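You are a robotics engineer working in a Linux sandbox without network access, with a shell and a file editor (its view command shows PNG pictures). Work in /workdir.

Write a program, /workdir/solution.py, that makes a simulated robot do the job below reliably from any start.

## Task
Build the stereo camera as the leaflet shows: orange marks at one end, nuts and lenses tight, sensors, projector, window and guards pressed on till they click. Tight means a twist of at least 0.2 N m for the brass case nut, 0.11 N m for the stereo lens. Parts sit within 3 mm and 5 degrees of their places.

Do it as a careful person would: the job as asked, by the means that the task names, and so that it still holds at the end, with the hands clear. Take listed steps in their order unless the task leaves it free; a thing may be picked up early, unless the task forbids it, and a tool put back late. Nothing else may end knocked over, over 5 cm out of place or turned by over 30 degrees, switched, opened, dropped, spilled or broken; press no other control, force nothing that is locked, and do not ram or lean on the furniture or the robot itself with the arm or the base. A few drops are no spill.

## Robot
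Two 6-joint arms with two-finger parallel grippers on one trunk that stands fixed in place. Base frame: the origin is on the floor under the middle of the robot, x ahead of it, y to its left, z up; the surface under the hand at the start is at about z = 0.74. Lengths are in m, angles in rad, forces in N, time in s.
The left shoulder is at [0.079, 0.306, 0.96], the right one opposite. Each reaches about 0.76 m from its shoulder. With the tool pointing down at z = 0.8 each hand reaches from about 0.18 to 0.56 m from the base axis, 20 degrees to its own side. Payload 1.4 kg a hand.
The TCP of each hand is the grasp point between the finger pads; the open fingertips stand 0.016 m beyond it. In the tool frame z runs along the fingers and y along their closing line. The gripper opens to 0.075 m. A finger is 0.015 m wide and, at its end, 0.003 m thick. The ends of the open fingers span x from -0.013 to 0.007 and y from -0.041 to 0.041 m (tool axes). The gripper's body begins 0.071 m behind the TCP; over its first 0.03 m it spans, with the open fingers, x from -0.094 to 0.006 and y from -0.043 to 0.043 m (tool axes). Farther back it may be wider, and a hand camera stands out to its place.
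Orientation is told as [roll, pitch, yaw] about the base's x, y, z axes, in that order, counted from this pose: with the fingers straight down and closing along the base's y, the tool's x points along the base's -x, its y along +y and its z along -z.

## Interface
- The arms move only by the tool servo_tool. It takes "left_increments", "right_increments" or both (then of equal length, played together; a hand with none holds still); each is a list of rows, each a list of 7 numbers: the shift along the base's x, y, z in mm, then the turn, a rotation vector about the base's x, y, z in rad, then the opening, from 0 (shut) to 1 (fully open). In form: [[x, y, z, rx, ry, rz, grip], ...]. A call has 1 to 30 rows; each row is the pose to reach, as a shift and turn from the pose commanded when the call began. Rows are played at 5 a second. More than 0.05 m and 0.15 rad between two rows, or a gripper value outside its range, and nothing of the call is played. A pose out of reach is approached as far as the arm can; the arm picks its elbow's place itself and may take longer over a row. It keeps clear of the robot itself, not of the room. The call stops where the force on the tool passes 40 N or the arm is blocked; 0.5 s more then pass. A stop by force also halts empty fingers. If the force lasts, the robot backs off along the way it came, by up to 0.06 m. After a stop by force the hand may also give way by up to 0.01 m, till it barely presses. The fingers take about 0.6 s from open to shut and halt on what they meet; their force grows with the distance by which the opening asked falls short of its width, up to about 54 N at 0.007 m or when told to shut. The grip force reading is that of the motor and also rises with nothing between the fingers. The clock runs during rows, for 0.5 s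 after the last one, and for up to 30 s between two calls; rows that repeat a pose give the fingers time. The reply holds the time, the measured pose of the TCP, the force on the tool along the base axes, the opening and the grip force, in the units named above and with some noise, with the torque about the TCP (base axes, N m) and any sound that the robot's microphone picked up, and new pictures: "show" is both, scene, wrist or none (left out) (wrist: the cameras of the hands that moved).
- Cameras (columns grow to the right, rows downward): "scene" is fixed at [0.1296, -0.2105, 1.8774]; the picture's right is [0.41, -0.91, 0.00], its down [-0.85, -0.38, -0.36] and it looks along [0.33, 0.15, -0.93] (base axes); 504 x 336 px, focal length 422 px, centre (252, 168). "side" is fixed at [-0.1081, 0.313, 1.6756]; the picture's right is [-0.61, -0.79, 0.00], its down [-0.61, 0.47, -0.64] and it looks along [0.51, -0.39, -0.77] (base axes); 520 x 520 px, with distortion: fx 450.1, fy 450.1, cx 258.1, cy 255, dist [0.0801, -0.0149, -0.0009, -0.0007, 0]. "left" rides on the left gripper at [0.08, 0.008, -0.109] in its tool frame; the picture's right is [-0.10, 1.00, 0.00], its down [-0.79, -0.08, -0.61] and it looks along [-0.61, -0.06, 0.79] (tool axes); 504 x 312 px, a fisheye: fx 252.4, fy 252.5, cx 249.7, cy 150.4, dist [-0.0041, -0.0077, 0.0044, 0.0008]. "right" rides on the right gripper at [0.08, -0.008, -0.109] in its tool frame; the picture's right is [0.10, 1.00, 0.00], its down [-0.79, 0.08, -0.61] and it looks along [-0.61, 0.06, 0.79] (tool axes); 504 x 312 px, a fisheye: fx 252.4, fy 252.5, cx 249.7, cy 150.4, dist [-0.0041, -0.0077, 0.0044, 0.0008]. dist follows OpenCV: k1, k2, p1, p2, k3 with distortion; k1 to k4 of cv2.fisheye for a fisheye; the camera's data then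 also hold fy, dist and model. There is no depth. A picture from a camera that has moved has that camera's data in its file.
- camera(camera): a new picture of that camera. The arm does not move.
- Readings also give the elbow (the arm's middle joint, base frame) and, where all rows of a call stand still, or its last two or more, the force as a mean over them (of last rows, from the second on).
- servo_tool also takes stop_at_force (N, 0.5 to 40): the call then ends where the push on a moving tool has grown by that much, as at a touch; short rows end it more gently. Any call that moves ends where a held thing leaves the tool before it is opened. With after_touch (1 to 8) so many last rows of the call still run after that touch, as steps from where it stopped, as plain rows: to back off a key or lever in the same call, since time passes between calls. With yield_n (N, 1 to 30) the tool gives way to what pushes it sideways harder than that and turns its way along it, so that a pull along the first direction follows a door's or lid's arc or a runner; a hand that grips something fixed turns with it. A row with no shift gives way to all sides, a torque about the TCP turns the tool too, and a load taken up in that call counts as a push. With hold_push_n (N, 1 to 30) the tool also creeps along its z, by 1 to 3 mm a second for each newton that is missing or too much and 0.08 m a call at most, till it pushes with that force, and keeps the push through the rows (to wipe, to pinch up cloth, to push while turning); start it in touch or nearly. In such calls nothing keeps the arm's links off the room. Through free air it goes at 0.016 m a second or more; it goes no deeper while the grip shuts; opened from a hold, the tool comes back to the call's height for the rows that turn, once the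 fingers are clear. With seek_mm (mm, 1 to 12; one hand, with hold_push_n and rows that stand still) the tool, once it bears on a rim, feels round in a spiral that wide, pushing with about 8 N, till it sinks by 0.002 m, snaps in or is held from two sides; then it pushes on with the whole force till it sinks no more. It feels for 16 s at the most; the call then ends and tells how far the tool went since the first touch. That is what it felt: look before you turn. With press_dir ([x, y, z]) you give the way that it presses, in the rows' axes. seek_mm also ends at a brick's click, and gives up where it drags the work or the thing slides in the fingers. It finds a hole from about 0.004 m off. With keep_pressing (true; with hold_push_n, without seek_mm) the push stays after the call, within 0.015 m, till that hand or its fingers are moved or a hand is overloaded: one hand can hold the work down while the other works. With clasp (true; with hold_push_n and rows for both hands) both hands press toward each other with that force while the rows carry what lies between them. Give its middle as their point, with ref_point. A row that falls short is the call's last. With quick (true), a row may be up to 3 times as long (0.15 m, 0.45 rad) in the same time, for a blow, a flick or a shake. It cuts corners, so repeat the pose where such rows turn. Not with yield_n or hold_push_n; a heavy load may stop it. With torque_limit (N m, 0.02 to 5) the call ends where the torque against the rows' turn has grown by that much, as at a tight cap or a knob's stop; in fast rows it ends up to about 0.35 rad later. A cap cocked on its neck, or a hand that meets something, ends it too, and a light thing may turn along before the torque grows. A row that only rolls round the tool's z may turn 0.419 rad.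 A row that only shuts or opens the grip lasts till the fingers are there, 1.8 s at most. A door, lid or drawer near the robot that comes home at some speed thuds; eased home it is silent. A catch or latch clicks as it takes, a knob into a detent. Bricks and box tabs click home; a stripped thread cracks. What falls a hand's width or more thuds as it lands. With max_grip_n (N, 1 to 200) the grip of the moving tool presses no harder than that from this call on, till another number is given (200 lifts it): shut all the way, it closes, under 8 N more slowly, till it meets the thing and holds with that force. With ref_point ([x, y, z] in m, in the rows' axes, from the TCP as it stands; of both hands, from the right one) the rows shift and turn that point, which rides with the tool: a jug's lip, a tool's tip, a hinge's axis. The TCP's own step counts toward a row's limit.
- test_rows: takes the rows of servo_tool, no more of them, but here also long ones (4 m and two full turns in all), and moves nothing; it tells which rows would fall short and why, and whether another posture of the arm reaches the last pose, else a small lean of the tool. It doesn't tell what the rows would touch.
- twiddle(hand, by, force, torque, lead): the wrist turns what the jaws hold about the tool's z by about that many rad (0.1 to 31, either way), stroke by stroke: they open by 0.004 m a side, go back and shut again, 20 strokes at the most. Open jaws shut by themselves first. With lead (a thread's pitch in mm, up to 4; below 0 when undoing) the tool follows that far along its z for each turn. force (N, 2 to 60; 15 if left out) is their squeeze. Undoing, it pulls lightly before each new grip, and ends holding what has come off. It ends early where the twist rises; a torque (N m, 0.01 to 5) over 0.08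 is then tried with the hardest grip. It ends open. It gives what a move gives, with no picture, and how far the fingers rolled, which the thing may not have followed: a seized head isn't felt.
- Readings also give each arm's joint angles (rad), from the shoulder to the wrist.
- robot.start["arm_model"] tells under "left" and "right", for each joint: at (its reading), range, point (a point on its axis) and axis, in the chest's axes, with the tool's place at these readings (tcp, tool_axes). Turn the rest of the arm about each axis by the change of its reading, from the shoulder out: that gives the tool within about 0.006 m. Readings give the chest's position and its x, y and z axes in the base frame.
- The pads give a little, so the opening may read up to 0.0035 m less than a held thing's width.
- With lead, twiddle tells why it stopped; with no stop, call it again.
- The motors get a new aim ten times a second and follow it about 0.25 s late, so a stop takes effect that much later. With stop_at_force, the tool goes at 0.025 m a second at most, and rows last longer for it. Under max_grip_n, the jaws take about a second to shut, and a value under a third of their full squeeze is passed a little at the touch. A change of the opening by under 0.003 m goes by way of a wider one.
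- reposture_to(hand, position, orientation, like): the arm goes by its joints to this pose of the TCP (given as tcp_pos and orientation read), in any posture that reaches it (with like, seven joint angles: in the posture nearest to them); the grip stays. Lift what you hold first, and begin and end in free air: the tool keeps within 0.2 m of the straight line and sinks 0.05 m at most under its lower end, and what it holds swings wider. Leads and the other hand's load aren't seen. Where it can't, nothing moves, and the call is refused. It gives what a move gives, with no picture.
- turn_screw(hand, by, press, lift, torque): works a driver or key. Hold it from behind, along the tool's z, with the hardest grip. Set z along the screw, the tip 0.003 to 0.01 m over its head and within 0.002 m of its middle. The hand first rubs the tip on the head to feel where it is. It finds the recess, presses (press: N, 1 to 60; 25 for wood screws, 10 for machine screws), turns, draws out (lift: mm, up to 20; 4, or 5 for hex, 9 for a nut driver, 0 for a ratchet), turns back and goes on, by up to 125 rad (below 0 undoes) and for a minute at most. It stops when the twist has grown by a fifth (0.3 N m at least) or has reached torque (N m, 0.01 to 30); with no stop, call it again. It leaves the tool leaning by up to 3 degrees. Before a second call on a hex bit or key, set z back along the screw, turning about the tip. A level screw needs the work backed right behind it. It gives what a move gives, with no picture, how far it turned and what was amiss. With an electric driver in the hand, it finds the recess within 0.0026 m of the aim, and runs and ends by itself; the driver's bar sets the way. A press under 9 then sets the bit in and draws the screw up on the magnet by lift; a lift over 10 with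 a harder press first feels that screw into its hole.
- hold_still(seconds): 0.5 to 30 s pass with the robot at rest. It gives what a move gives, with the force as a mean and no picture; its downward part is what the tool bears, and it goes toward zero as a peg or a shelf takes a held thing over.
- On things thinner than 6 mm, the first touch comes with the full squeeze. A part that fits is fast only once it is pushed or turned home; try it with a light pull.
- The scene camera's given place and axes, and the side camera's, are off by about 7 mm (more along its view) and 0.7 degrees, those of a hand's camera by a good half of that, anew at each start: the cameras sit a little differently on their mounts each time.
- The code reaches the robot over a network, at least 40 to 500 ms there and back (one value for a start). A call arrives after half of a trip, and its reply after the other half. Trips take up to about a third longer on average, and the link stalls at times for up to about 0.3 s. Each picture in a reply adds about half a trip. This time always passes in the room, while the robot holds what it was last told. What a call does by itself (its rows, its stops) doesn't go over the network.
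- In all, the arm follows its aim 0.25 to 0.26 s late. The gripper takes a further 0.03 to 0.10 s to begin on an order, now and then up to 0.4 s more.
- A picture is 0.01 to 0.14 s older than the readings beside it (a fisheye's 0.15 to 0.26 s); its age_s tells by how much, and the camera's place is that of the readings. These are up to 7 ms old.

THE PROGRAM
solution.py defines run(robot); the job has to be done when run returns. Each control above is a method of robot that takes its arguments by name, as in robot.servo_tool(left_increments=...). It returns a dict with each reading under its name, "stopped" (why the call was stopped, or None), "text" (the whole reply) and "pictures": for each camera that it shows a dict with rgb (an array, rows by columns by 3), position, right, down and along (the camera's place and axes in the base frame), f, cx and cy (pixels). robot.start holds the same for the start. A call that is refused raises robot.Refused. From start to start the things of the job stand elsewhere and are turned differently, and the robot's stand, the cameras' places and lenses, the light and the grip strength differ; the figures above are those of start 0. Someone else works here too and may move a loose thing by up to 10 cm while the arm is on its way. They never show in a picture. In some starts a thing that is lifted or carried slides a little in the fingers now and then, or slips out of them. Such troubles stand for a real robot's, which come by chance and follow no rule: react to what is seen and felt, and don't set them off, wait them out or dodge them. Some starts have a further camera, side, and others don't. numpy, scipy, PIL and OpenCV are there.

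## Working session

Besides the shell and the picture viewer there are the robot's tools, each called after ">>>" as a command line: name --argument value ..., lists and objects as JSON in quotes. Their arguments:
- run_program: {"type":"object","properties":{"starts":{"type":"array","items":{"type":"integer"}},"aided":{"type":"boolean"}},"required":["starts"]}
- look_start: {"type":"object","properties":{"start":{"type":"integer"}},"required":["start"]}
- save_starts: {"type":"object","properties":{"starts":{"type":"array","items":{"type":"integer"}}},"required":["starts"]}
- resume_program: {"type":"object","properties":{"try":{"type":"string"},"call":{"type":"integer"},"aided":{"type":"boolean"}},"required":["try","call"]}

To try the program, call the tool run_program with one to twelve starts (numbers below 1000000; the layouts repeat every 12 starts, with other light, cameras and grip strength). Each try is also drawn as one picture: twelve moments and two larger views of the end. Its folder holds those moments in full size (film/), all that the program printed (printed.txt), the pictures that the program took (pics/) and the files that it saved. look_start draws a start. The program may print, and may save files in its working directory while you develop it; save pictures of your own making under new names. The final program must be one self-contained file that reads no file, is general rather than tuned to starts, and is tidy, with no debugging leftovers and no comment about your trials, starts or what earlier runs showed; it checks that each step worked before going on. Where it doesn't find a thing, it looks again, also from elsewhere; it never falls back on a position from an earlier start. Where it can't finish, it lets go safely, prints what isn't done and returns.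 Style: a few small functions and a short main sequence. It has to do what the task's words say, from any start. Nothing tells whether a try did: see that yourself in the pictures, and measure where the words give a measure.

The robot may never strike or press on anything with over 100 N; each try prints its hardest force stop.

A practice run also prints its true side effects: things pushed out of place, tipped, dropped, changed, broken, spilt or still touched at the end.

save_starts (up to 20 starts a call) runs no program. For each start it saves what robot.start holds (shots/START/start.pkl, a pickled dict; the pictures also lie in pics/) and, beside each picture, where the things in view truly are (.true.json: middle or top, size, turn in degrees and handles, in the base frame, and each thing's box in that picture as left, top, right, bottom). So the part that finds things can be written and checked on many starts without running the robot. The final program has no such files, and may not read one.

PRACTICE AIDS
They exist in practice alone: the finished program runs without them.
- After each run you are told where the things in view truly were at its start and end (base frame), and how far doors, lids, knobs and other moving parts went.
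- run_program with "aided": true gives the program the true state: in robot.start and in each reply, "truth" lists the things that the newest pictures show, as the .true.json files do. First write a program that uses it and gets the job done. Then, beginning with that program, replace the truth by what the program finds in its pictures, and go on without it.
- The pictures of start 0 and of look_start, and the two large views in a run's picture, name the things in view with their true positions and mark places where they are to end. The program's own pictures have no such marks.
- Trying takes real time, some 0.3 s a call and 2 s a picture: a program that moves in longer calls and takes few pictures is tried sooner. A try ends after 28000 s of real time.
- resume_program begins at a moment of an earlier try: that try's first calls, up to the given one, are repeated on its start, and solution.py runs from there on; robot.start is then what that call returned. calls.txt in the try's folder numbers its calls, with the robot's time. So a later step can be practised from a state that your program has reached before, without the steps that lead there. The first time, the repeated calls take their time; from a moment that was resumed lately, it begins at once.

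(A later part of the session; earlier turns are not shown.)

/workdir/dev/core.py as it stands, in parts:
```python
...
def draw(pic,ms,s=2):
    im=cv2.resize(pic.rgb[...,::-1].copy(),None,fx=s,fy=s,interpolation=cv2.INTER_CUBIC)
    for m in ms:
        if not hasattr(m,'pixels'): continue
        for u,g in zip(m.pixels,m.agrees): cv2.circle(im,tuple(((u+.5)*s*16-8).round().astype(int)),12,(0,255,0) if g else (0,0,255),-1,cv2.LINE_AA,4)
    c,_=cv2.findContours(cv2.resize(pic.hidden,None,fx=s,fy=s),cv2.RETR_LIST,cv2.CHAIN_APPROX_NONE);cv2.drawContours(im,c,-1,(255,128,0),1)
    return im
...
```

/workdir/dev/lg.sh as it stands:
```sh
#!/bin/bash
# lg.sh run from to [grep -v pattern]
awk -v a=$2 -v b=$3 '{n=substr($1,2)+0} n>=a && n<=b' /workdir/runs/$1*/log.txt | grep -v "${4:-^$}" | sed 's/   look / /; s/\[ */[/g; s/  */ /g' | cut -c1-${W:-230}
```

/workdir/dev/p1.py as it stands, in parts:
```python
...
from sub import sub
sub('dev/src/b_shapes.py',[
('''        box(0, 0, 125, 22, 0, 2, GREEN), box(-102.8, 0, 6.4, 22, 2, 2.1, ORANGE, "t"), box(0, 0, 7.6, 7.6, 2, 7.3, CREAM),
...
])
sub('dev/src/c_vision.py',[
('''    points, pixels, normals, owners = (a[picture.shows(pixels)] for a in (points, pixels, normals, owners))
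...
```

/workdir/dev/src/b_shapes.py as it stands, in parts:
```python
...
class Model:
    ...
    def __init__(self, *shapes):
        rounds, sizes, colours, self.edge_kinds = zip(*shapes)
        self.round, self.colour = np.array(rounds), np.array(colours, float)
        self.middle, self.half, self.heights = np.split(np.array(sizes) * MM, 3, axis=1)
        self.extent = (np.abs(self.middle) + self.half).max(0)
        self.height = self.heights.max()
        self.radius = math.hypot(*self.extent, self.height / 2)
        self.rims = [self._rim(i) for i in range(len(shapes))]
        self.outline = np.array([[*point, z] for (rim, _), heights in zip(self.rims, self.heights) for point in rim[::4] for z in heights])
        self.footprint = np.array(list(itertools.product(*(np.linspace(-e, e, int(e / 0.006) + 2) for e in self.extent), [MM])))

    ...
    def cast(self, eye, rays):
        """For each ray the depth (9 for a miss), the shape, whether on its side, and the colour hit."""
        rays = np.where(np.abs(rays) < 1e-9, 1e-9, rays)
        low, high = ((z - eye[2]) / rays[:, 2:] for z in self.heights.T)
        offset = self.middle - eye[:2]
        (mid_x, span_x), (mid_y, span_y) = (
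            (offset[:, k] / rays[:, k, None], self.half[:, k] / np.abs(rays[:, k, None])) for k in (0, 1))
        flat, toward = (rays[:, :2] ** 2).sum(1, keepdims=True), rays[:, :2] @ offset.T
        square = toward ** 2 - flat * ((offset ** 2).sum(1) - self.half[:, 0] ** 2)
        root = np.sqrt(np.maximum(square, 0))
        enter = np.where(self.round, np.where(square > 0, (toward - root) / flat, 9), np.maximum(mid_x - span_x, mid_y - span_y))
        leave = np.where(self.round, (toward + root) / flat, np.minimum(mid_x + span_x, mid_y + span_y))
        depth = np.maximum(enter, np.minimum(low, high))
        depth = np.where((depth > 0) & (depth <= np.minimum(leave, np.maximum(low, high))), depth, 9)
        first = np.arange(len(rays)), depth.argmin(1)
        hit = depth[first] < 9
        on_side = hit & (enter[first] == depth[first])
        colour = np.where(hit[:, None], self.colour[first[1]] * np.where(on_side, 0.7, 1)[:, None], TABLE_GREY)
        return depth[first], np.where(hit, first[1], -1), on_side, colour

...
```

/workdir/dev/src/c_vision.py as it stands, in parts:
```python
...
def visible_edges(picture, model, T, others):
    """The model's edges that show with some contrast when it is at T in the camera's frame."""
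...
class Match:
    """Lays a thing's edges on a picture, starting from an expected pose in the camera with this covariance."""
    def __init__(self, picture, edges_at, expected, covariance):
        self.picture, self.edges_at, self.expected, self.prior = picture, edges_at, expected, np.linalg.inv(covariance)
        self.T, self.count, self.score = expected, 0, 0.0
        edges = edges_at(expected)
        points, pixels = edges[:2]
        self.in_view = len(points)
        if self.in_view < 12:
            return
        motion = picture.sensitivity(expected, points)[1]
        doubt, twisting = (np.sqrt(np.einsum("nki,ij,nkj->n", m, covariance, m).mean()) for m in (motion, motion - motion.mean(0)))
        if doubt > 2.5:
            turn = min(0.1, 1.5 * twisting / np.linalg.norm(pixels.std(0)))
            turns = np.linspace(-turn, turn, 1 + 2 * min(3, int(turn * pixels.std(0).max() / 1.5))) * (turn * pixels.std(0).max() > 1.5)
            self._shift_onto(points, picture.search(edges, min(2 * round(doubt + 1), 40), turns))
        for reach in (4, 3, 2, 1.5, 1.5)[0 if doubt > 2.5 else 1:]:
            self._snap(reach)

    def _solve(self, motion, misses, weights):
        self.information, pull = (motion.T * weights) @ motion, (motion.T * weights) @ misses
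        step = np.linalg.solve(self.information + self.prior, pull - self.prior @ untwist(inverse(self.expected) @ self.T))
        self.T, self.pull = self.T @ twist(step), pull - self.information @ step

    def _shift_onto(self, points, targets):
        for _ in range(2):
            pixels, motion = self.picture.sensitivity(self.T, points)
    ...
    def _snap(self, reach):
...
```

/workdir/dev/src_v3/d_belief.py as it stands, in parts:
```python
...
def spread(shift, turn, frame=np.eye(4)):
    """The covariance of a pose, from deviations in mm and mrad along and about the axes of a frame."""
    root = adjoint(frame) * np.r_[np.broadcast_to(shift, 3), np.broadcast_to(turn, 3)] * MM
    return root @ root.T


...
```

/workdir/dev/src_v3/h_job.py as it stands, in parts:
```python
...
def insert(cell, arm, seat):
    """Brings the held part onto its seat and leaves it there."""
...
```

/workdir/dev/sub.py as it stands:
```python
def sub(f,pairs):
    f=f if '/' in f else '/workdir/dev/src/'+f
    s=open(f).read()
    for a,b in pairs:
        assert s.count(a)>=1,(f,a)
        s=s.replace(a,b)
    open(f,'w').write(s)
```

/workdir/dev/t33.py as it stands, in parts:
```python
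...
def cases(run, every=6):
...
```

```bash
cd /workdir; for s in 60 61 62 63 64 65 66 67 68 69 70 71; do echo -n "$s: "; grep -h "found@" runs/018_start$s/printed.txt | cut -c1-620; done
```

```text
60: found@118s all boa:l------------ <#91 the board doesn't go onto its seat> > boa:r+h? <#118 the board doesn't sit on its seat> <#120 the board is no longer where it lay> <#152 no board is to be seen> <#184 no board is to be seen> <#216 no board is to be seen> | 751s, wall 623, cpu 145
61: found@139s all boa:l------------ <#125 the board doesn't go onto its seat> > boa:l+h sen:l+c sen:l+c pro:l+c spa:l+h spa:l+h she:r+h nut:l+h T38.0 T0.1 nut:l+h T38.2 T0.1 len:l+h T18.7 T0.1 len:r+h T19.3 T0.0 win:l+x+x---------- <#756 the window doesn't go onto its seat> > win:l+c gua:r+ #812!stopped in row 8 (right hand):/None #813!stopped in row 27 (right hand)/snapc gua:r+c | 2106s, wall 2100, cpu 116
62: found@165s all <#37 the board is no longer where it lay> boa:l+h sen:r+c sen:r+c pro:r-+c spa:r+h spa:r+h she:r+h nut:l+h T38.2 T0.1 <#303 the fingers didn't close on the nut> nut:r+h T38.2 T0.1 <#404 the lens is no longer where it lay> len:r+h T18.9 T0.1 <#463 the lens is no longer where it lay> <#473 the lens is no longer where it lay> <#482 the lens is no longer where it lay> <#492 the lens is no longer where it lay> <#502 the lens is no longer where it lay> <#511 the lens is no longer where it lay> <#512 the lens is no longer where it lay> <#522 the lens is no longer where it lay> <#522 the lens can't be pick
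63: found@122s all boa:l > boa:l+h sen:l+c sen:r+c pro:l+c spa:l+h spa:r+h she:r > she:r+h nut:l+h T38.1 T0.1 nut:r+h T38.1 <#398 there is no room to turn the nut> <#398 there is no room to turn the nut> <#398 there is no room to turn the nut> <#398 there is no room to turn the nut> <#398 there is no room to turn the nut> | 967s, wall 1006, cpu 70
64: found@103s all boa:l > boa:l------------ <#128 the board doesn't go onto its seat> > boa:l+h sen:l+c sen:l+c pro:l---+c spa:l+h spa:r+h she:r+h nut:l+h T38.0 T0.1 <#438 the nut is no longer where it lay> nut:l+h T38.0 <#518 there is no room to turn the nut> <#518 there is no room to turn the nut> <#518 there is no room to turn the nut> <#518 there is no room to turn the nut> <#518 there is no room to turn the nut> | 1386s, wall 1298, cpu 81
65: found@90s all boa:l > boa:l+h sen:l+c sen:l+c pro:l---+c spa:l+h spa:r-+h she:r > she:r+h nut:l+h T38.0 T0.1 nut:l+h T38.4 T0.1 len:r+h <#492 the fingers didn't hold the lens> T19.3 T0.2 len:r+h T18.9 T0.0 win:l+c gua:r+c gua:r+c | 1710s, wall 1697, cpu 97
66: found@102s all boa:l+h sen:l+c sen:l+c pro:l > pro:r+c spa:l+h spa:l+h she:r+h? <#196 the shell doesn't sit on its seat> she:r+x+h nut:l+h T37.9 T0.1 nut:r #322!stopped in row 9 (right hand):/None <#322 the nut slipped out of the fingers> <#339 the nut is no longer where it lay> <#347 the nut is no longer where it lay> <#356 the nut is no longer where it lay> <#371 the nut is no longer where it lay> <#386 the nut is no longer where it lay> <#400 the nut is no longer where it lay> <#408 the nut is no longer where it lay> <#423 the nut is no longer where it lay> <#423 the nut can't be picked up> <#432 the nut is no
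67: found@144s all boa:l-+h sen:l+c sen:l+c pro:l+c spa:l+h spa:l+h she:r #188!stopped in row 5 (right hand):/None <#188 the shell slipped out of the fingers> <#225 the right arm doesn't get where it should> <#268 the right arm doesn't get where it should> <#277 the right arm doesn't get where it should> #314!stopped in row 16 (right hand)/None #315!stopped in row 2 (right hand):/None #316!stopped in row 9 (right hand):/None <#319 no shell is to be seen> | 1042s, wall 846, cpu 179
68: found@146s all boa:l > boa:r-+h sen:r+c sen:r-+c pro:l > pro:r+c spa:l+h spa:r+h she:r+h nut:l+h T38.1 T0.1 <#321 the nut is no longer where it lay> nut:r------------ <#457 the nut doesn't go onto its seat> > nut:r--+h T38.2 T0.1 len:r+h T18.9 T0.1 <#630 the lens is no longer where it lay> <#649 the lens is no longer where it lay> <#667 the lens is no longer where it lay> <#669 the lens is no longer where it lay> <#688 the lens is no longer where it lay> <#707 the lens is no longer where it lay> <#726 the lens is no longer where it lay> <#745 the lens is no longer where it lay> <#745 the lens can't be picked up> 
69: found@146s all boa:l+h sen:r+c sen:r+c pro:l > pro:r+c spa:r+h spa:l+h she:r-+h nut:l+h T38.1 T0.1 nut:r+h T38.1 <#386 there is no room to turn the nut> <#386 there is no room to turn the nut> <#386 there is no room to turn the nut> <#386 there is no room to turn the nut> <#386 there is no room to turn the nut> | 944s, wall 991, cpu 66
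70: found@102s all boa:l > boa:l------------ <#100 the board doesn't go onto its seat> > boa:r-+h? <#130 the board doesn't sit on its seat> boa:r+h sen:l+c sen:l+c pro:l-+c spa:l+h spa:r+h she:r-+h nut:l+h T38.0 T0.1 nut:l+h T38.2 T0.1 len:r+h T18.9 T0.1 <#552 the lens is no longer where it lay> <#553 the lens is no longer where it lay> <#563 the lens is no longer where it lay> <#572 the lens is no longer where it lay> <#582 the lens is no longer where it lay> <#601 the lens is no longer where it lay> <#611 the lens is no longer where it lay> <#629 the lens is no longer where it lay> <#629 the lens can't be picked up
71: found@128s {'sensor': 3} boa:l > boa:l+h sen:l+c sen:r+c pro:l+c spa:l+h spa:l+h she:r > she:r+h? <#211 the shell doesn't sit on its seat> she:l-+h nut:l+h T38.1 T0.1 nut:l+h T38.0 T0.2 len:r+h T19.1 T0.1 len:r+h T18.9 T0.1 win:r+c gua:r+c gua:r+c | 1538s, wall 1582, cpu 99
```

```bash
cd /workdir; W=215 dev/lg.sh 018_start70 36 135 | grep -v "scan_long\|pick_up" | cut -c1-215 | head -60
```

```text
#43 166s picked l(0.504 0.249 0.796 y90 t29) lag[2.1 0.5 6.4] F[1. -0.9 -0.9] Mz0.01 w27.2 board B[-361.5 28.7 34.7 y-180.0 t0.6]T[-360 29 34 y-180 t1]
#45 179s insert l(0.477 -0.035 0.839 y-90 t28) lag[2.7 -1.6 0.8] F[-4.2 2.2 -1.7] Mz0.02 w27.2 board B[-2.1 3.0 77.2 y0.4 t0.9]T[-1 -4 75 y0 t1] pla100/33 boa*73/133
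#47 183s try_entry l(0.473 -0.037 0.829 y-91 t29) lag[1.4 -1.9 -1.7] F[-0.9 -0.2 0.5] Mz-0.03 w27.2 board B[-3.1 -0.8 68.7 y-0.3 t0.8]T[0 -6 66 y0 t1] pla79/27 boa*56/102
#50 189s try_entry l(0.474 -0.039 0.822 y-90 t29) lag[-5.9 4.2 -13.9] F[1.1 -0.7 3.7] Mz0.00 w27.2 board B[-0.4 0.7 61.6 y-0.2 t0.4]T[2 -4 60 y0 t1] pla69/22 boa*72/128
#50 189s entry False [0. 0.]
#52 192s try_entry l(0.476 -0.039 0.823 y-91 t29) lag[1.5 -1.8 3.5] F[2.9 -1.4 0.4] Mz-0.04 w27.2 board B[-1.7 2.8 63.7 y-0.5 t0.8]T[2 -6 60 y0 t1] pla!52/17 boa*56/101 pla100/32
#57 201s try_entry l(0.474 -0.039 0.823 y-90 t30) lag[-8.6 3.5 -14.9] F[3.4 -2. 5.4] Mz0.03 w27.2 board B[-1.0 2.0 64.4 y0.3 t1.2]T[1 -6 60 y1 t0] pla100/32 boa*58/94
#57 201s entry False [0. 0.]
#59 205s try_entry l(0.473 -0.041 0.823 y-90 t30) lag[0.6 -1. 1.1] F[-9.3 5.9 -0.4] Mz-0.02 w27.2 board B[0.7 0.4 64.5 y-0.2 t0.3]T[4 -8 60 y0 t1] pla100/33 boa*!48/78
#60 208s try_entry l(0.474 -0.040 0.823 y-90 t30) lag[-6.2 5.4 -15.9] F[3. -1.7 4.8] Mz-0.04 w27.2 board B[0.1 0.7 64.3 y-0.2 t0.5]T[3 -8 60 y0 t1] pla100/34 boa*!50/79
#60 208s entry False [0. 0.]
#62 211s try_entry l(0.474 -0.042 0.826 y-90 t30) lag[-0.1 -0.6 -1.4] F[1.5 0. 0.3] Mz-0.01 w27.2 board B[0.7 1.7 67.5 y-0.0 t0.7]T[4 -7 63 y0 t1] pla100/33 boa*55/91
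#65 217s try_entry l(0.473 -0.041 0.823 y-90 t30) lag[-6. 5.1 -16.2] F[3.2 -1.2 5.2] Mz0.00 w27.2 board B[0.0 0.7 64.5 y0.2 t0.8]T[3 -8 60 y1 t1] pla100/33 boa*!53/83
#65 217s entry False [1. 0.]
#67 221s try_entry l(0.472 -0.040 0.823 y-90 t30) lag[1.1 -1.3 0.8] F[0.4 -1.6 -0.3] Mz0.07 w27.2 board B[1.9 -0.8 62.0 y0.1 t0.3]T[3 -9 60 y0 t1] pla100/34 boa*57/97
#71 228s try_entry l(0.474 -0.037 0.823 y-90 t30) lag[-3.7 6.4 -13.7] F[-1.4 0.3 3.3] Mz0.03 w27.2 board B[-1.5 0.6 62.4 y-0.1 t0.1]T[-1 -8 60 y0 t1] pla100/33 boa*!49/80
#71 228s entry False [-1. 0.]
#73 232s try_entry l(0.474 -0.037 0.824 y-90 t30) lag[2.4 -2.5 1.8] F[0.3 -0.6 0.1] Mz0.01 w27.2 board B[-1.3 0.3 63.8 y-0.0 t0.1]T[-2 -7 60 y0 t1] pla100/34 boa*!49/81
#75 236s try_entry l(0.476 -0.038 0.823 y-90 t30) lag[-4.8 5.3 -14.1] F[3.1 -1.5 3.2] Mz0.00 w27.2 board B[-2.3 2.7 64.0 y-0.1 t0.8]T[0 -5 60 y0 t1] pla100/32 boa*58/96
#75 236s entry False [0. 1.]
#77 240s try_entry l(0.473 -0.038 0.823 y-90 t30) lag[-0.2 -3.9 1.7] F[2.9 -1. 0.1] Mz-0.01 w27.2 board B[-2.5 0.5 63.8 y-0.1 t0.6]T[-1 -8 60 y0 t1] pla100/34 boa*!49/82
#82 248s try_entry l(0.471 -0.040 0.823 y-90 t31) lag[-7.7 2.6 -15.9] F[-0.8 0.3 4.1] Mz-0.03 w27.2 board B[0.3 -1.3 64.3 y0.2 t0.6]T[3 -9 60 y0 t1] pla100/35 boa*!49/82
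#82 248s entry False [0. -1.]
#84 252s try_entry l(0.472 -0.041 0.824 y-90 t31) lag[1.6 -0. 0.4] F[-0.8 0.2 0.4] Mz-0.03 w27.2 board B[1.4 -0.8 65.1 y-0.1 t0.2]T[5 -9 61 y0 t1] pla100/35 boa*!46/77
#86 256s try_entry l(0.473 -0.040 0.823 y-90 t31) lag[-4.5 6.5 -15.4] F[-0.1 -1. 4.5] Mz-0.05 w27.2 board B[2.3 -0.7 61.7 y0.0 t0.4]T[3 -9 60 y0 t1] pla100/35 boa*57/100
#86 256s entry False [0. 0.]
#88 260s try_entry l(0.473 -0.041 0.826 y-90 t31) lag[2.5 0.4 0.9] F[1.3 -0.5 -0.3] Mz0.03 w27.2 board B[2.9 -0.0 64.6 y0.0 t0.1]T[3 -8 63 y0 t1] pla100/35 boa*!50/84
#90 264s try_entry l(0.474 -0.038 0.823 y-90 t31) lag[-3.2 6.8 -13.6] F[0.2 -0.2 3. ] Mz0.04 w27.2 board B[0.6 0.7 61.8 y0.0 t0.4]T[1 -7 60 y0 t1] pla100/34 boa*!53/89
#90 264s entry False [1. 1.]
#92 268s try_entry l(0.472 -0.037 0.823 y-90 t31) lag[1.5 -1. 3.6] F[3.4 -1.9 -0.2] Mz-0.05 w27.2 board B[-0.5 -1.7 61.8 y0.0 t0.2]T[0 -10 60 y0 t1] pla100/35 boa*58/101
#93 271s try_entry l(0.472 -0.037 0.823 y-90 t31) lag[-4.3 6.1 -13.4] F[-3.5 1.5 1.7] Mz0.00 w27.2 board B[-0.6 -1.8 61.6 y0.0 t0.1]T[0 -10 60 y0 t1] pla100/35 boa*55/98
#93 271s entry False [-1. -1.]
#95 275s try_entry l(0.473 -0.039 0.827 y-90 t31) lag[1.1 -1.4 -0.2] F[0.5 0.2 -0.4] Mz0.01 w27.2 board B[1.1 -0.4 65.9 y-0.0 t0.0]T[0 -8 64 y0 t1] pla100/35 boa*!53/92
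#96 278s try_entry l(0.473 -0.038 0.823 y-90 t31) lag[-5. 5.5 -13.5] F[1.1 0.1 2.9] Mz-0.02 w27.2 board B[0.7 -0.1 61.7 y-0.0 t0.3]T[0 -8 60 y0 t1] pla100/34 boa*!52/95
#96 278s entry False [1. -1.]
#98 281s try_entry l(0.473 -0.038 0.825 y-90 t31) lag[2.4 -0.4 1.1] F[-2.5 2. -1. ] Mz0.06 w27.2 board B[2.1 -0.7 63.9 y0.3 t0.8]T[0 -8 62 y0 t1] pla100/36 boa*55/99
#100 286s try_entry l(0.476 -0.035 0.823 y-90 t31) lag[-4.6 6.3 -12.1] F[0. -1. 3.5] Mz0.02 w27.2 board B[-0.3 1.7 61.1 y0.1 t0.9]T[-3 -6 60 y0 t1] pla100/34 boa*56/100
#100 286s entry False [-1. 1.]
#100 286s <#100 the board doesn't go onto its seat>
#100 286s SET DOWN [0.329, 0.006] -75
#102 294s set_down l(0.319 0.042 0.779 y-75 t31) lag[1.3 -2. -0.4] F[0.6 0.5 -0.4] Mz0.02 w27.2 board B[-78.7 -145.0 17.6 y15.0 t0.3]T[-80 -146 18 y15 t0] pla86/356 boa*73/127 sen82/36 spa81/72
#106 302s set_down l(0.316 0.046 0.809 y-75 t30) lag[1.4 -1. 2.4] F[-0.2 -0.1 -0.6] Mz0.02 w44.3 board B[-82.4 -147.9 0.0 y15.0 t0.0]T[-83 -149 0 y15 t0] pla90/388 boa77/220 sen82/84 spa85/67
#106 302s PICK board B[-82.4 -147.9 0.0 y15.0 t0.0]T[-83 -149 0 y15 t0] right merit 0.86 grip x30
#114 327s picked r(0.326 -0.025 0.796 y15 t14) lag[3.3 3.2 5.7] F[0.5 -1. -1.2] Mz-0.01 w15.0 board B[-79.8 -151.5 34.9 y15.4 t1.4]T[-80 -151 34 y15 t1]
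#115 331s insert r(0.466 -0.102 0.838 y-0 t15) lag[3.4 -0.7 0.9] F[-9.1 -4.6 -0.9] Mz0.00 w15.0 board B[-2.6 -2.4 77.1 y-0.0 t0.2]T[-2 -3 76 y0 t1] pla99/559 boa*73/326 gua95/200
#117 334s try_entry r(0.469 -0.103 0.827 y-0 t15) lag[0.7 -0.9 -1.5] F[-0.3 -0.2 0.2] Mz-0.06 w15.0 board B[-2.0 0.6 66.2 y-0.0 t0.3]T[-2 0 65 y0 t1] pla98/528 she93/392 boa*62/282 gua95/201
#120 340s try_entry r(0.467 -0.106 0.820 y-0 t15) lag[-5.2 -3. -7.9] F[-0.4 0.7 2.1] Mz0.01 w15.0 board B[0.6 -0.7 59.3 y-0.0 t0.1]T[1 -1 58 y0 t1] pla99/424 she94/392 boa*70/317 gua94/199
#120 340s entry False [0. 0.]
#122 344s try_entry r(0.468 -0.105 0.825 y-0 t15) lag[1.7 0.7 0.4] F[-0.6 -0.1 0. ] Mz-0.01 w15.0 board B[0.4 -0.6 64.0 y-0.0 t0.2]T[1 -1 63 y0 t0] pla98/511 she92/392 boa*64/289 gua96/203
#123 347s try_entry r(0.467 -0.105 0.815 y-0 t15) lag[-3.3 -2.9 -2.4] F[-6.9 -4.9 0.4] Mz0.04 w15.0 board B[0.1 -1.1 54.3 y-0.2 t0.2]T[1 0 53 y0 t0] pla96/383 she93/387 boa*73/310 gua95/202
#123 347s entry True [0. 0.]
#125 352s push_home r(0.467 -0.105 0.779 y-0 t15) lag[-4. -1.6 -6.8] F[-0.2 0.7 1.9] Mz0.05 w15.0 board B[0.4 -2.3 18.7 y-0.6 t0.6]T[1 0 17 y0 t0] pla94/387 she97/339 boa*59/228 gua95/124
#126 354s push_home r(0.468 -0.105 0.778 y-0 t15) lag[-8.6 -3.5 -14.9] F[0.2 1. 5.5] Mz-0.07 w15.0 board B[0.4 -2.0 18.1 y-0.5 t0.5]T[1 0 17 y0 t0] pla93/429 she97/339 boa*57/209 gua95/122
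#127 356s home True 
#130 362s is_seated r(0.466 -0.106 0.825 y-0 t14) lag[1.6 0.6 3. ] F[0.3 0. -1.5] Mz-0.02 w32.3 board B[1.1 -2.1 20.2 y-1.0 t1.8]T[0 0 17 y0 t0] pla92/468 she94/424 boa61/173 gua95/200
#130 362s SEATED False board B[1.1 -2.1 20.2 y-1.0 t1.8]T[0 0 17 y0 t0]
#130 362s <#130 the board doesn't sit on its seat>
#130 362s PICK board B[1.1 -2.1 20.2 y-1.0 t1.8]T[0 0 17 y0 t0] right merit 0.86 grip x30
```

```bash
cd /workdir; W=260 dev/lg.sh 018_start62 292 304 | cut -c1-260; echo; W=220 dev/lg.sh 018_start66 180 222 | grep -v "scan_long\|pick_up"; echo;  W=220 dev/lg.sh 018_start71 200 212
```

```text
#292 803s !! None right hand out of reach, approached as far as the arm can: row 26 (row 26: the arm would meet the robot's body; short by 0.013 m and 0.0 rad)
#295 810s scan_long r(0.228 0.024 0.821 y74 t22) lag[-0.3 0.3 -1.5] F[0.5 0.3 1.4] Mz0.03 w39.6 nut B[-148.0 -208.4 0.4 y92.2 t0.0]T[-147 -208 0 y93 t0] pla81/77 she93/139 nut97/68 nut97/91
#296 812s pick_up r(0.228 0.024 0.785 y72 t22) lag[-1. 0. -1.] F[0.4 -0.1 0.4] Mz0.00 w39.6 nut B[-148.0 -208.3 0.4 y88.2 t0.0]T[-147 -208 0 y93 t0] pla81/70 she87/80 nut89/83 nut91/89
#298 815s !! None right hand out of reach, approached as far as the arm can: row 2 (row 2: the arm would meet the robot's body; short by 0.006 m and 0.017 rad)
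#299 816s !! None right hand out of reach, approached as far as the arm can: row 1 (row 1: the arm would meet the robot's body; short by 0.006 m and 0.0 rad)
#299 816s pick_up r(0.228 0.025 0.773 y69 t22) lag[0. 0. 0.] F[0.1 0.4 1.1] Mz0.02 w39.6 nut B[-148.0 -208.3 0.4 y88.1 t0.0]T[-147 -208 0 y93 t0] pla78/68 she89/81 nut96/100
#300 817s !! None right hand out of reach, approached as far as the arm can: row 1 (row 1: the arm would meet the robot's body; short by 0.004 m and 0.0 rad)
#301 818s !! None right hand out of reach, approached as far as the arm can: row 1 (row 1: the arm would meet the robot's body; short by 0.004 m and 0.0 rad)
#303 821s forget nut B[-148.0 -208.3 0.4 y88.1 t0.0]T[-147 -208 0 y93 t0] pick_up
#303 821s <#303 the fingers didn't close on the nut>

#182 456s picked r(0.559 -0.305 0.798 y-92 t22) lag[6.5 -1.2 17.5] F[-1.1 1.9 -4.1] Mz0.06 w55.9 shell B[287.8 44.2 32.4 y179.1 t0.9]T[286 45 32 y179 t1]
#184 470s insert r(0.521 -0.029 0.840 y88 t22) lag[2.2 5.3 11.5] F[-0.5 0.3 -2.5] Mz-0.02 w55.9 shell B[2.2 3.0 74.7 y-0.7 t0.5]T[2 2 72 y0 t1] she*77/330
#186 473s try_entry r(0.521 -0.028 0.806 y88 t22) lag[3.6 5.4 9.6] F[0.4 -0.2 -2.1] Mz-0.01 w55.9 shell B[1.2 2.6 40.7 y-0.5 t0.4]T[1 3 39 y0 t1] she*77/329
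#190 480s try_entry r(0.518 -0.027 0.794 y89 t22) lag[-0.3 2. 5.7] F[-1.2 -1. -2.8] Mz-0.07 w55.9 shell B[0.6 -0.9 28.1 y0.0 t0.3]T[1 0 26 y0 t0] she*77/325
#190 480s entry True [0. 0.]
#192 483s push_home r(0.519 -0.027 0.780 y89 t22) lag[1.1 0.8 1.8] F[-4.2 -2.5 -1.3] Mz0.01 w55.9 shell B[0.2 -0.1 14.6 y0.0 t0.2]T[0 1 14 y0 t0] pla!50/11 she*77/322 pla!50/11
#193 485s home True 
#196 490s is_seated r(0.517 -0.026 0.830 y89 t22) lag[1. 0.7 6. ] F[0.1 0.1 -1.4] Mz-0.03 w72.9 shell B[-2.7 0.4 21.0 y0.0 t0.8]T[0 1 14 y0 t0] pla80/79 she88/360
#196 490s SEATED False shell B[-2.7 0.4 21.0 y0.0 t0.8]T[0 1 14 y0 t0]
#196 490s <#196 the shell doesn't sit on its seat>
#196 490s PICK shell B[-2.7 0.4 21.0 y0.0 t0.8]T[0 1 14 y0 t0] right merit 0.83 grip x0
#204 506s picked r(0.518 -0.030 0.814 y89 t29) lag[7.1 6.1 20.3] F[0.2 0.1 -4.3] Mz-0.04 w55.9 shell B[-0.1 -1.1 50.4 y-0.2 t0.7]T[1 0 46 y0 t1]
#205 508s insert r(0.519 -0.029 0.837 y89 t29) lag[5.4 5. 13.6] F[-1.7 -2.1 -3.2] Mz0.00 w55.9 shell B[-0.2 0.6 72.6 y-0.2 t0.1]T[1 2 68 y0 t1] she*74/283
#207 512s try_entry r(0.520 -0.029 0.805 y89 t29) lag[5.9 4.7 10.4] F[0.7 1. -1.6] Mz-0.02 w55.9 shell B[-0.7 1.2 41.0 y-0.1 t0.2]T[1 2 37 y0 t1] she*76/287
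#209 516s try_entry r(0.518 -0.030 0.794 y89 t29) lag[0.2 -0.2 3.4] F[1.7 1.1 -1.2] Mz0.00 w55.9 shell B[0.4 -1.0 30.0 y-0.1 t0.2]T[1 0 26 y0 t1] she*76/290
#209 516s entry True [0. 0.]
#211 520s push_home r(0.519 -0.029 0.781 y89 t29) lag[1. 0.6 -0.8] F[-0.9 -1. -0.2] Mz-0.04 w55.9 shell B[-0.5 0.1 17.3 y0.0 t0.2]T[0 1 14 y0 t0] she*76/285
#212 522s push_home r(0.519 -0.029 0.780 y89 t29) lag[-5.4 -4.5 -10.5] F[-0.1 -1.2 1.4] Mz-0.06 w55.9 shell B[-0.8 -0.1 15.8 y0.0 t0.5]T[0 1 14 y0 t0] she*75/284
#213 524s home False 
#215 527s try_entry r(0.518 -0.029 0.798 y89 t29) lag[7.3 5.1 17.1] F[3.7 2.3 -3.3] Mz0.02 w55.9 shell B[-0.5 -1.0 34.1 y0.0 t0.7]T[1 0 31 y0 t1] she*74/287
#219 534s try_entry r(0.518 -0.031 0.793 y89 t28) lag[1.1 0.3 4.8] F[1.1 1.4 -1.2] Mz-0.03 w55.9 shell B[1.0 -0.4 28.9 y-0.1 t0.3]T[2 0 24 y0 t1] she*75/287
#219 534s entry True [0. 0.]
#221 537s push_home r(0.519 -0.030 0.781 y89 t29) lag[1.2 0.4 -0.2] F[-0.7 -1.1 -0.5] Mz-0.04 w55.9 shell B[-0.2 0.3 16.8 y-0.2 t0.1]T[0 1 14 y0 t0] she*74/284
#222 540s push_home r(0.518 -0.029 0.779 y89 t29) lag[-4.9 -4.5 -10.1] F[-4.2 -2.2 1.9] Mz0.02 w55.9 shell B[-0.9 -0.5 15.4 y-0.2 t0.4]T[0 1 14 y0 t0] she*77/293

#200 485s insert r(0.523 0.014 0.843 y90 t36) lag[4.7 8. 12.9] F[-4.5 -2. -2.8] Mz-0.03 w56.0 shell B[1.3 1.5 77.4 y-0.1 t0.5]T[3 2 76 y0 t0] she*69/193
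#202 488s try_entry r(0.523 0.015 0.808 y90 t36) lag[5.6 7. 11.7] F[1.5 0.5 -2.1] Mz0.00 w56.0 shell B[0.2 1.8 42.4 y-0.0 t0.7]T[2 2 41 y0 t0] she*72/202
#205 494s try_entry r(0.521 0.015 0.793 y89 t36) lag[-0.5 1.3 6.2] F[2.1 1.8 -1.9] Mz-0.02 w56.0 shell B[0.5 0.0 27.1 y-0.2 t0.4]T[1 0 26 y0 t1] she*73/207
#205 494s entry True [0. 0.]
#207 497s push_home r(0.521 0.015 0.780 y90 t36) lag[1.4 0.9 2.9] F[-0.2 -0.1 -0.6] Mz-0.01 w56.0 shell B[-0.0 0.2 14.3 y-0.1 t0.2]T[0 0 14 y0 t0] pla!46/13 she*78/218 pla!39/9
#208 499s home True 
#211 503s is_seated r(0.525 0.015 0.826 y90 t36) lag[-1.1 0.2 4.1] F[1.1 0.8 -0.9] Mz0.01 w72.9 shell B[0.9 4.5 14.4 y-0.1 t0.8]T[0 0 14 y0 t0] pla75/45 she81/342
#211 503s SEATED False shell B[0.9 4.5 14.4 y-0.1 t0.8]T[0 0 14 y0 t0]
#211 503s <#211 the shell doesn't sit on its seat>
#211 503s PICK shell B[0.9 4.5 14.4 y-0.1 t0.8]T[0 0 14 y0 t0] left merit 0.82 grip x0
```

```bash
cd /workdir; cat > dev/t35.py <<'E'
import sys; sys.path.insert(0,'/workdir/dev')
from t33 import *
ims=[]
for run,idx in (('018_start70',(110,115,123,130)),('018_start66',(30,38))):
  for i,pic,m,others,parent in cases(run,1):
    if i>max(idx): break
    if m['kind']!='board' or i not in idx: continue
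    model=MODELS['board']
    a=Match(pic,lambda at:visible_edges(pic,model,at,others),m['T'],spread(1,5))
    print(run,i,parent,round(a.score,2),a.count)
    ims.append(draw(pic,[a],3)[:620,150:1350])
cv2.imwrite('view/a.png',np.vstack(ims[:3]))
E
OMP_NUM_THREADS=1 python dev/t35.py
```

```text
018_start70 115 right 0.86 254
018_start70 123 right 0.93 265
018_start70 130 plate 0.79 131
```

View /workdir/view/a.png

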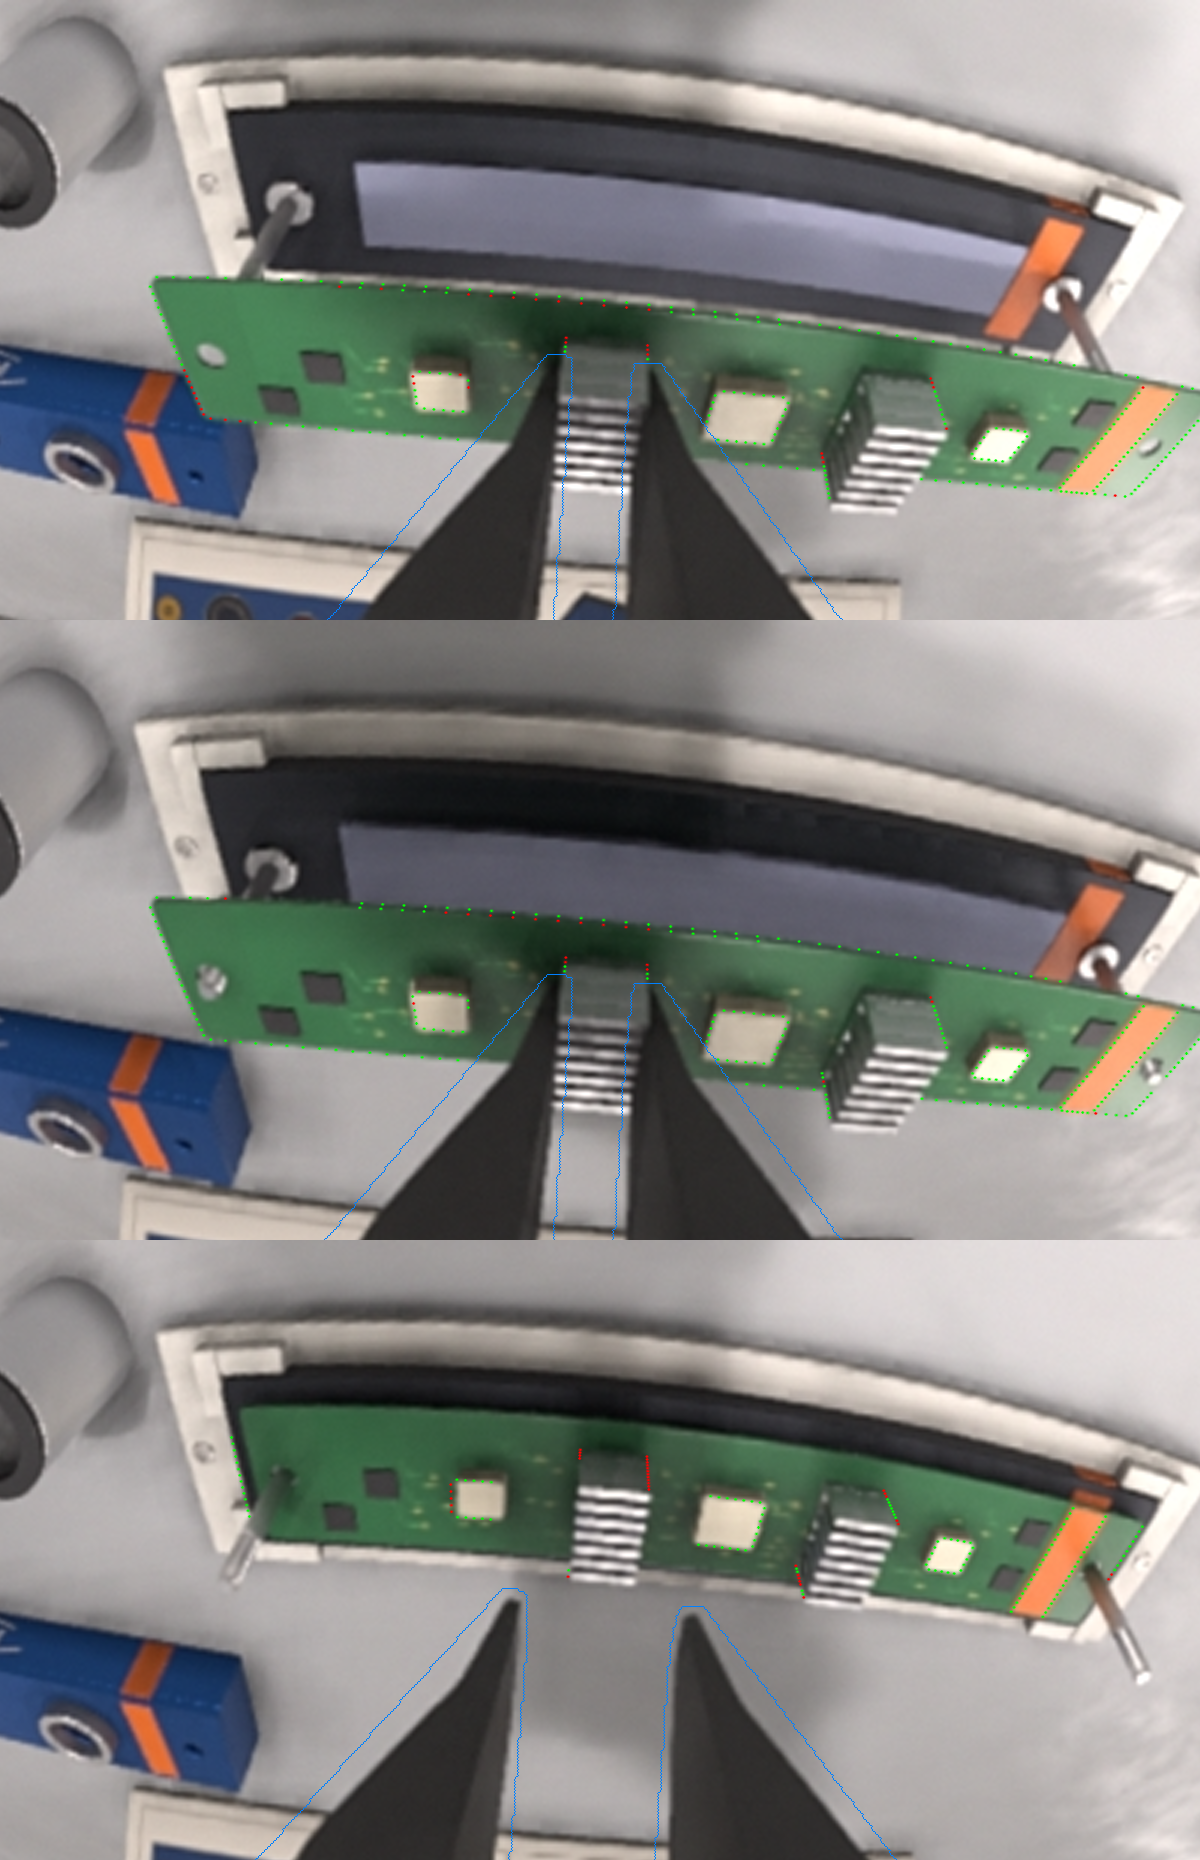

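```bash
cd /workdir; cat > /tmp/e1.py <<'E'
import sys; sys.path.insert(0,'/workdir/dev')
from sub import sub
sub('b_shapes.py',[
("""        self.extent = (np.abs""","""        self.shade = np.where(np.ptp(self.heights, axis=1) > 2 * MM, 0.7, 1)
        self.extent = (np.abs"""),
("np.where(on_side, 0.7, 1)[:, None]","np.where(on_side, self.shade[first[1]], 1)[:, None]")])
sub('c_vision.py',[
("""            self._snap(reach)

""","""            self._snap(reach)
        if doubt > 2.5 and self.score < 0.85 and self.in_view > 150:
            first = vars(self).copy()
            for reach in (8, 6, 4, 3, 2, 1.5, 1.5):
                self._snap(reach)
            if self.count < 1.15 * first["count"] or self.score < first["score"] + 0.08:
                vars(self).update(first)

""")])
E
python /tmp/e1.py; OMP_NUM_THREADS=1 python dev/t35.py;  OMP_NUM_THREADS=1 timeout 500 python dev/t33.py
```

```text
018_start70 115 right 0.89 246
018_start70 123 right 0.93 255
018_start70 130 plate 0.69 154

 board 0: bf n16 52% -0.67; bn n41 42% -0.70; tf n36 91% -0.09; tn n26 91% -0.02; 
 board 1: tf n24 96% -0.07; tn n22 91% -0.06; 
 board 2: tf n7 94% +0.09; tn n7 96% -0.11; 
 board 3: tf n3 88% +0.27; tn n3 87% -0.04; 
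 board 4: tf n4 91% +0.27; tn n4 95% -0.20; 
 board 5: s n20 72% -0.07; 
 board 6: s n19 79% -0.07; 
 guard 0: bn n34 86% +0.05; s n48 90% +0.10; 
 guard 1: bn n35 97% -0.19; tf n37 95% -0.06; tn n5 99% +0.09; 
 guard 2: tf n26 74% +0.02; tn n28 86% +0.06; 
 lens 0: bn n29 88% -0.06; s n41 80% +0.31; tf n18 91% -0.10; tn n3 93% -0.24; 
 lens 1: bn n5 78% +0.08; 
 lens 2: tf n12 78% +0.03; tn n27 72% +0.00; 
 nut 0: bn n31 82% -0.15; s n17 88% +0.30; tf n59 97% -0.07; tn n49 98% -0.06; 
 nut 1: bn n31 78% +0.01; s n1 97% -0.05; 
 nut 2: tf n10 97% +0.12; tn n10 91% +0.26; 
 plate 0: tf n75 92% +0.06; tn n146 90% +0.08; 
 plate 1: bf n27 94% -0.22; bn n78 77% -0.33; s n4 68% +0.10; tf n35 91% -0.15; tn n34 87% -0.06; 
 plate 2: tf n15 98% +0.05; tn n16 99% +0.01; 
 plate 3: tf n4 98% +0.05; tn n8 95% +0.08; 
 plate 4: tf n2 100% +0.10; tn n2 98% -0.15; 
 plate 5: tf n2 91% +0.21; tn n2 92% +0.36; 
 plate 6: s n58 71% -0.11; 
 plate 7: s n73 58% -0.03; 
 plate 8: tf n13 99% +0.10; tn n18 98% +0.09; 
 plate 9: tf n5 92% +0.09; tn n2 92% +0.04; 
 plate 10: tf n12 99% +0.12; tn n17 91% +0.20; 
 plate 11: tf n5 93% +0.04; tn n2 94% +0.13; 
 plate 12: tf n2 90% +0.16; tn n4 96% -0.04; 
 plate 13: tf n4 88% +0.10; tn n4 86% +0.01; 
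 plate 14: tf n3 96% +0.09; tn n5 91% +0.09; 
 plate 15: tf n6 99% +0.06; tn n4 95% +0.01; 
 projector 0: bn n19 95% +0.03; s n10 92% +0.16; tf n21 96% -0.01; tn n21 85% +0.01; 
 projector 1: tn n10 90% +0.08; 
 projector 2: tf n9 87% -0.01; tn n11 74% -0.28; 
 sensor 0: bf n2 86% +0.09; bn n29 92% -0.02; s n26 90% -0.07; tf n27 89% -0.02; tn n7 78% +0.14; 
 sensor 1: tf n18 98% +0.05; tn n6 99% -0.02; 
 sensor 2: tf n14 99% +0.00; tn n16 97% -0.05; 
 shell 0: bf n16 81% -0.28; bn n45 84% -0.30; s n48 95% -0.00; tf n76 93% +0.05; tn n93 87% +0.07; 
 shell 1: tf n25 100% -0.04; tn n21 97% +0.01; 
 shell 2: tf n27 99% -0.01; tn n43 97% -0.10; 
 shell 3: tf n26 98% +0.03; tn n36 95% -0.06; 
 shell 4: tf n25 71% -0.04; tn n27 62% +0.35; 
 shell 5: tf n25 76% -0.24; tn n26 86% +0.20; 
 spacer 0: bn n16 84% -0.08; s n29 87% +0.11; tf n16 90% +0.02; tn n17 91% -0.08; 
 spacer 1: tf n9 79% -0.08; tn n9 82% +0.29; 
 window 0: bn n21 94% -0.01; s n10 100% -0.01; 
 window 1: bn n4 85% -0.05; 
 window 2: tf n15 97% +0.02; tn n21 65% -0.05; 
```

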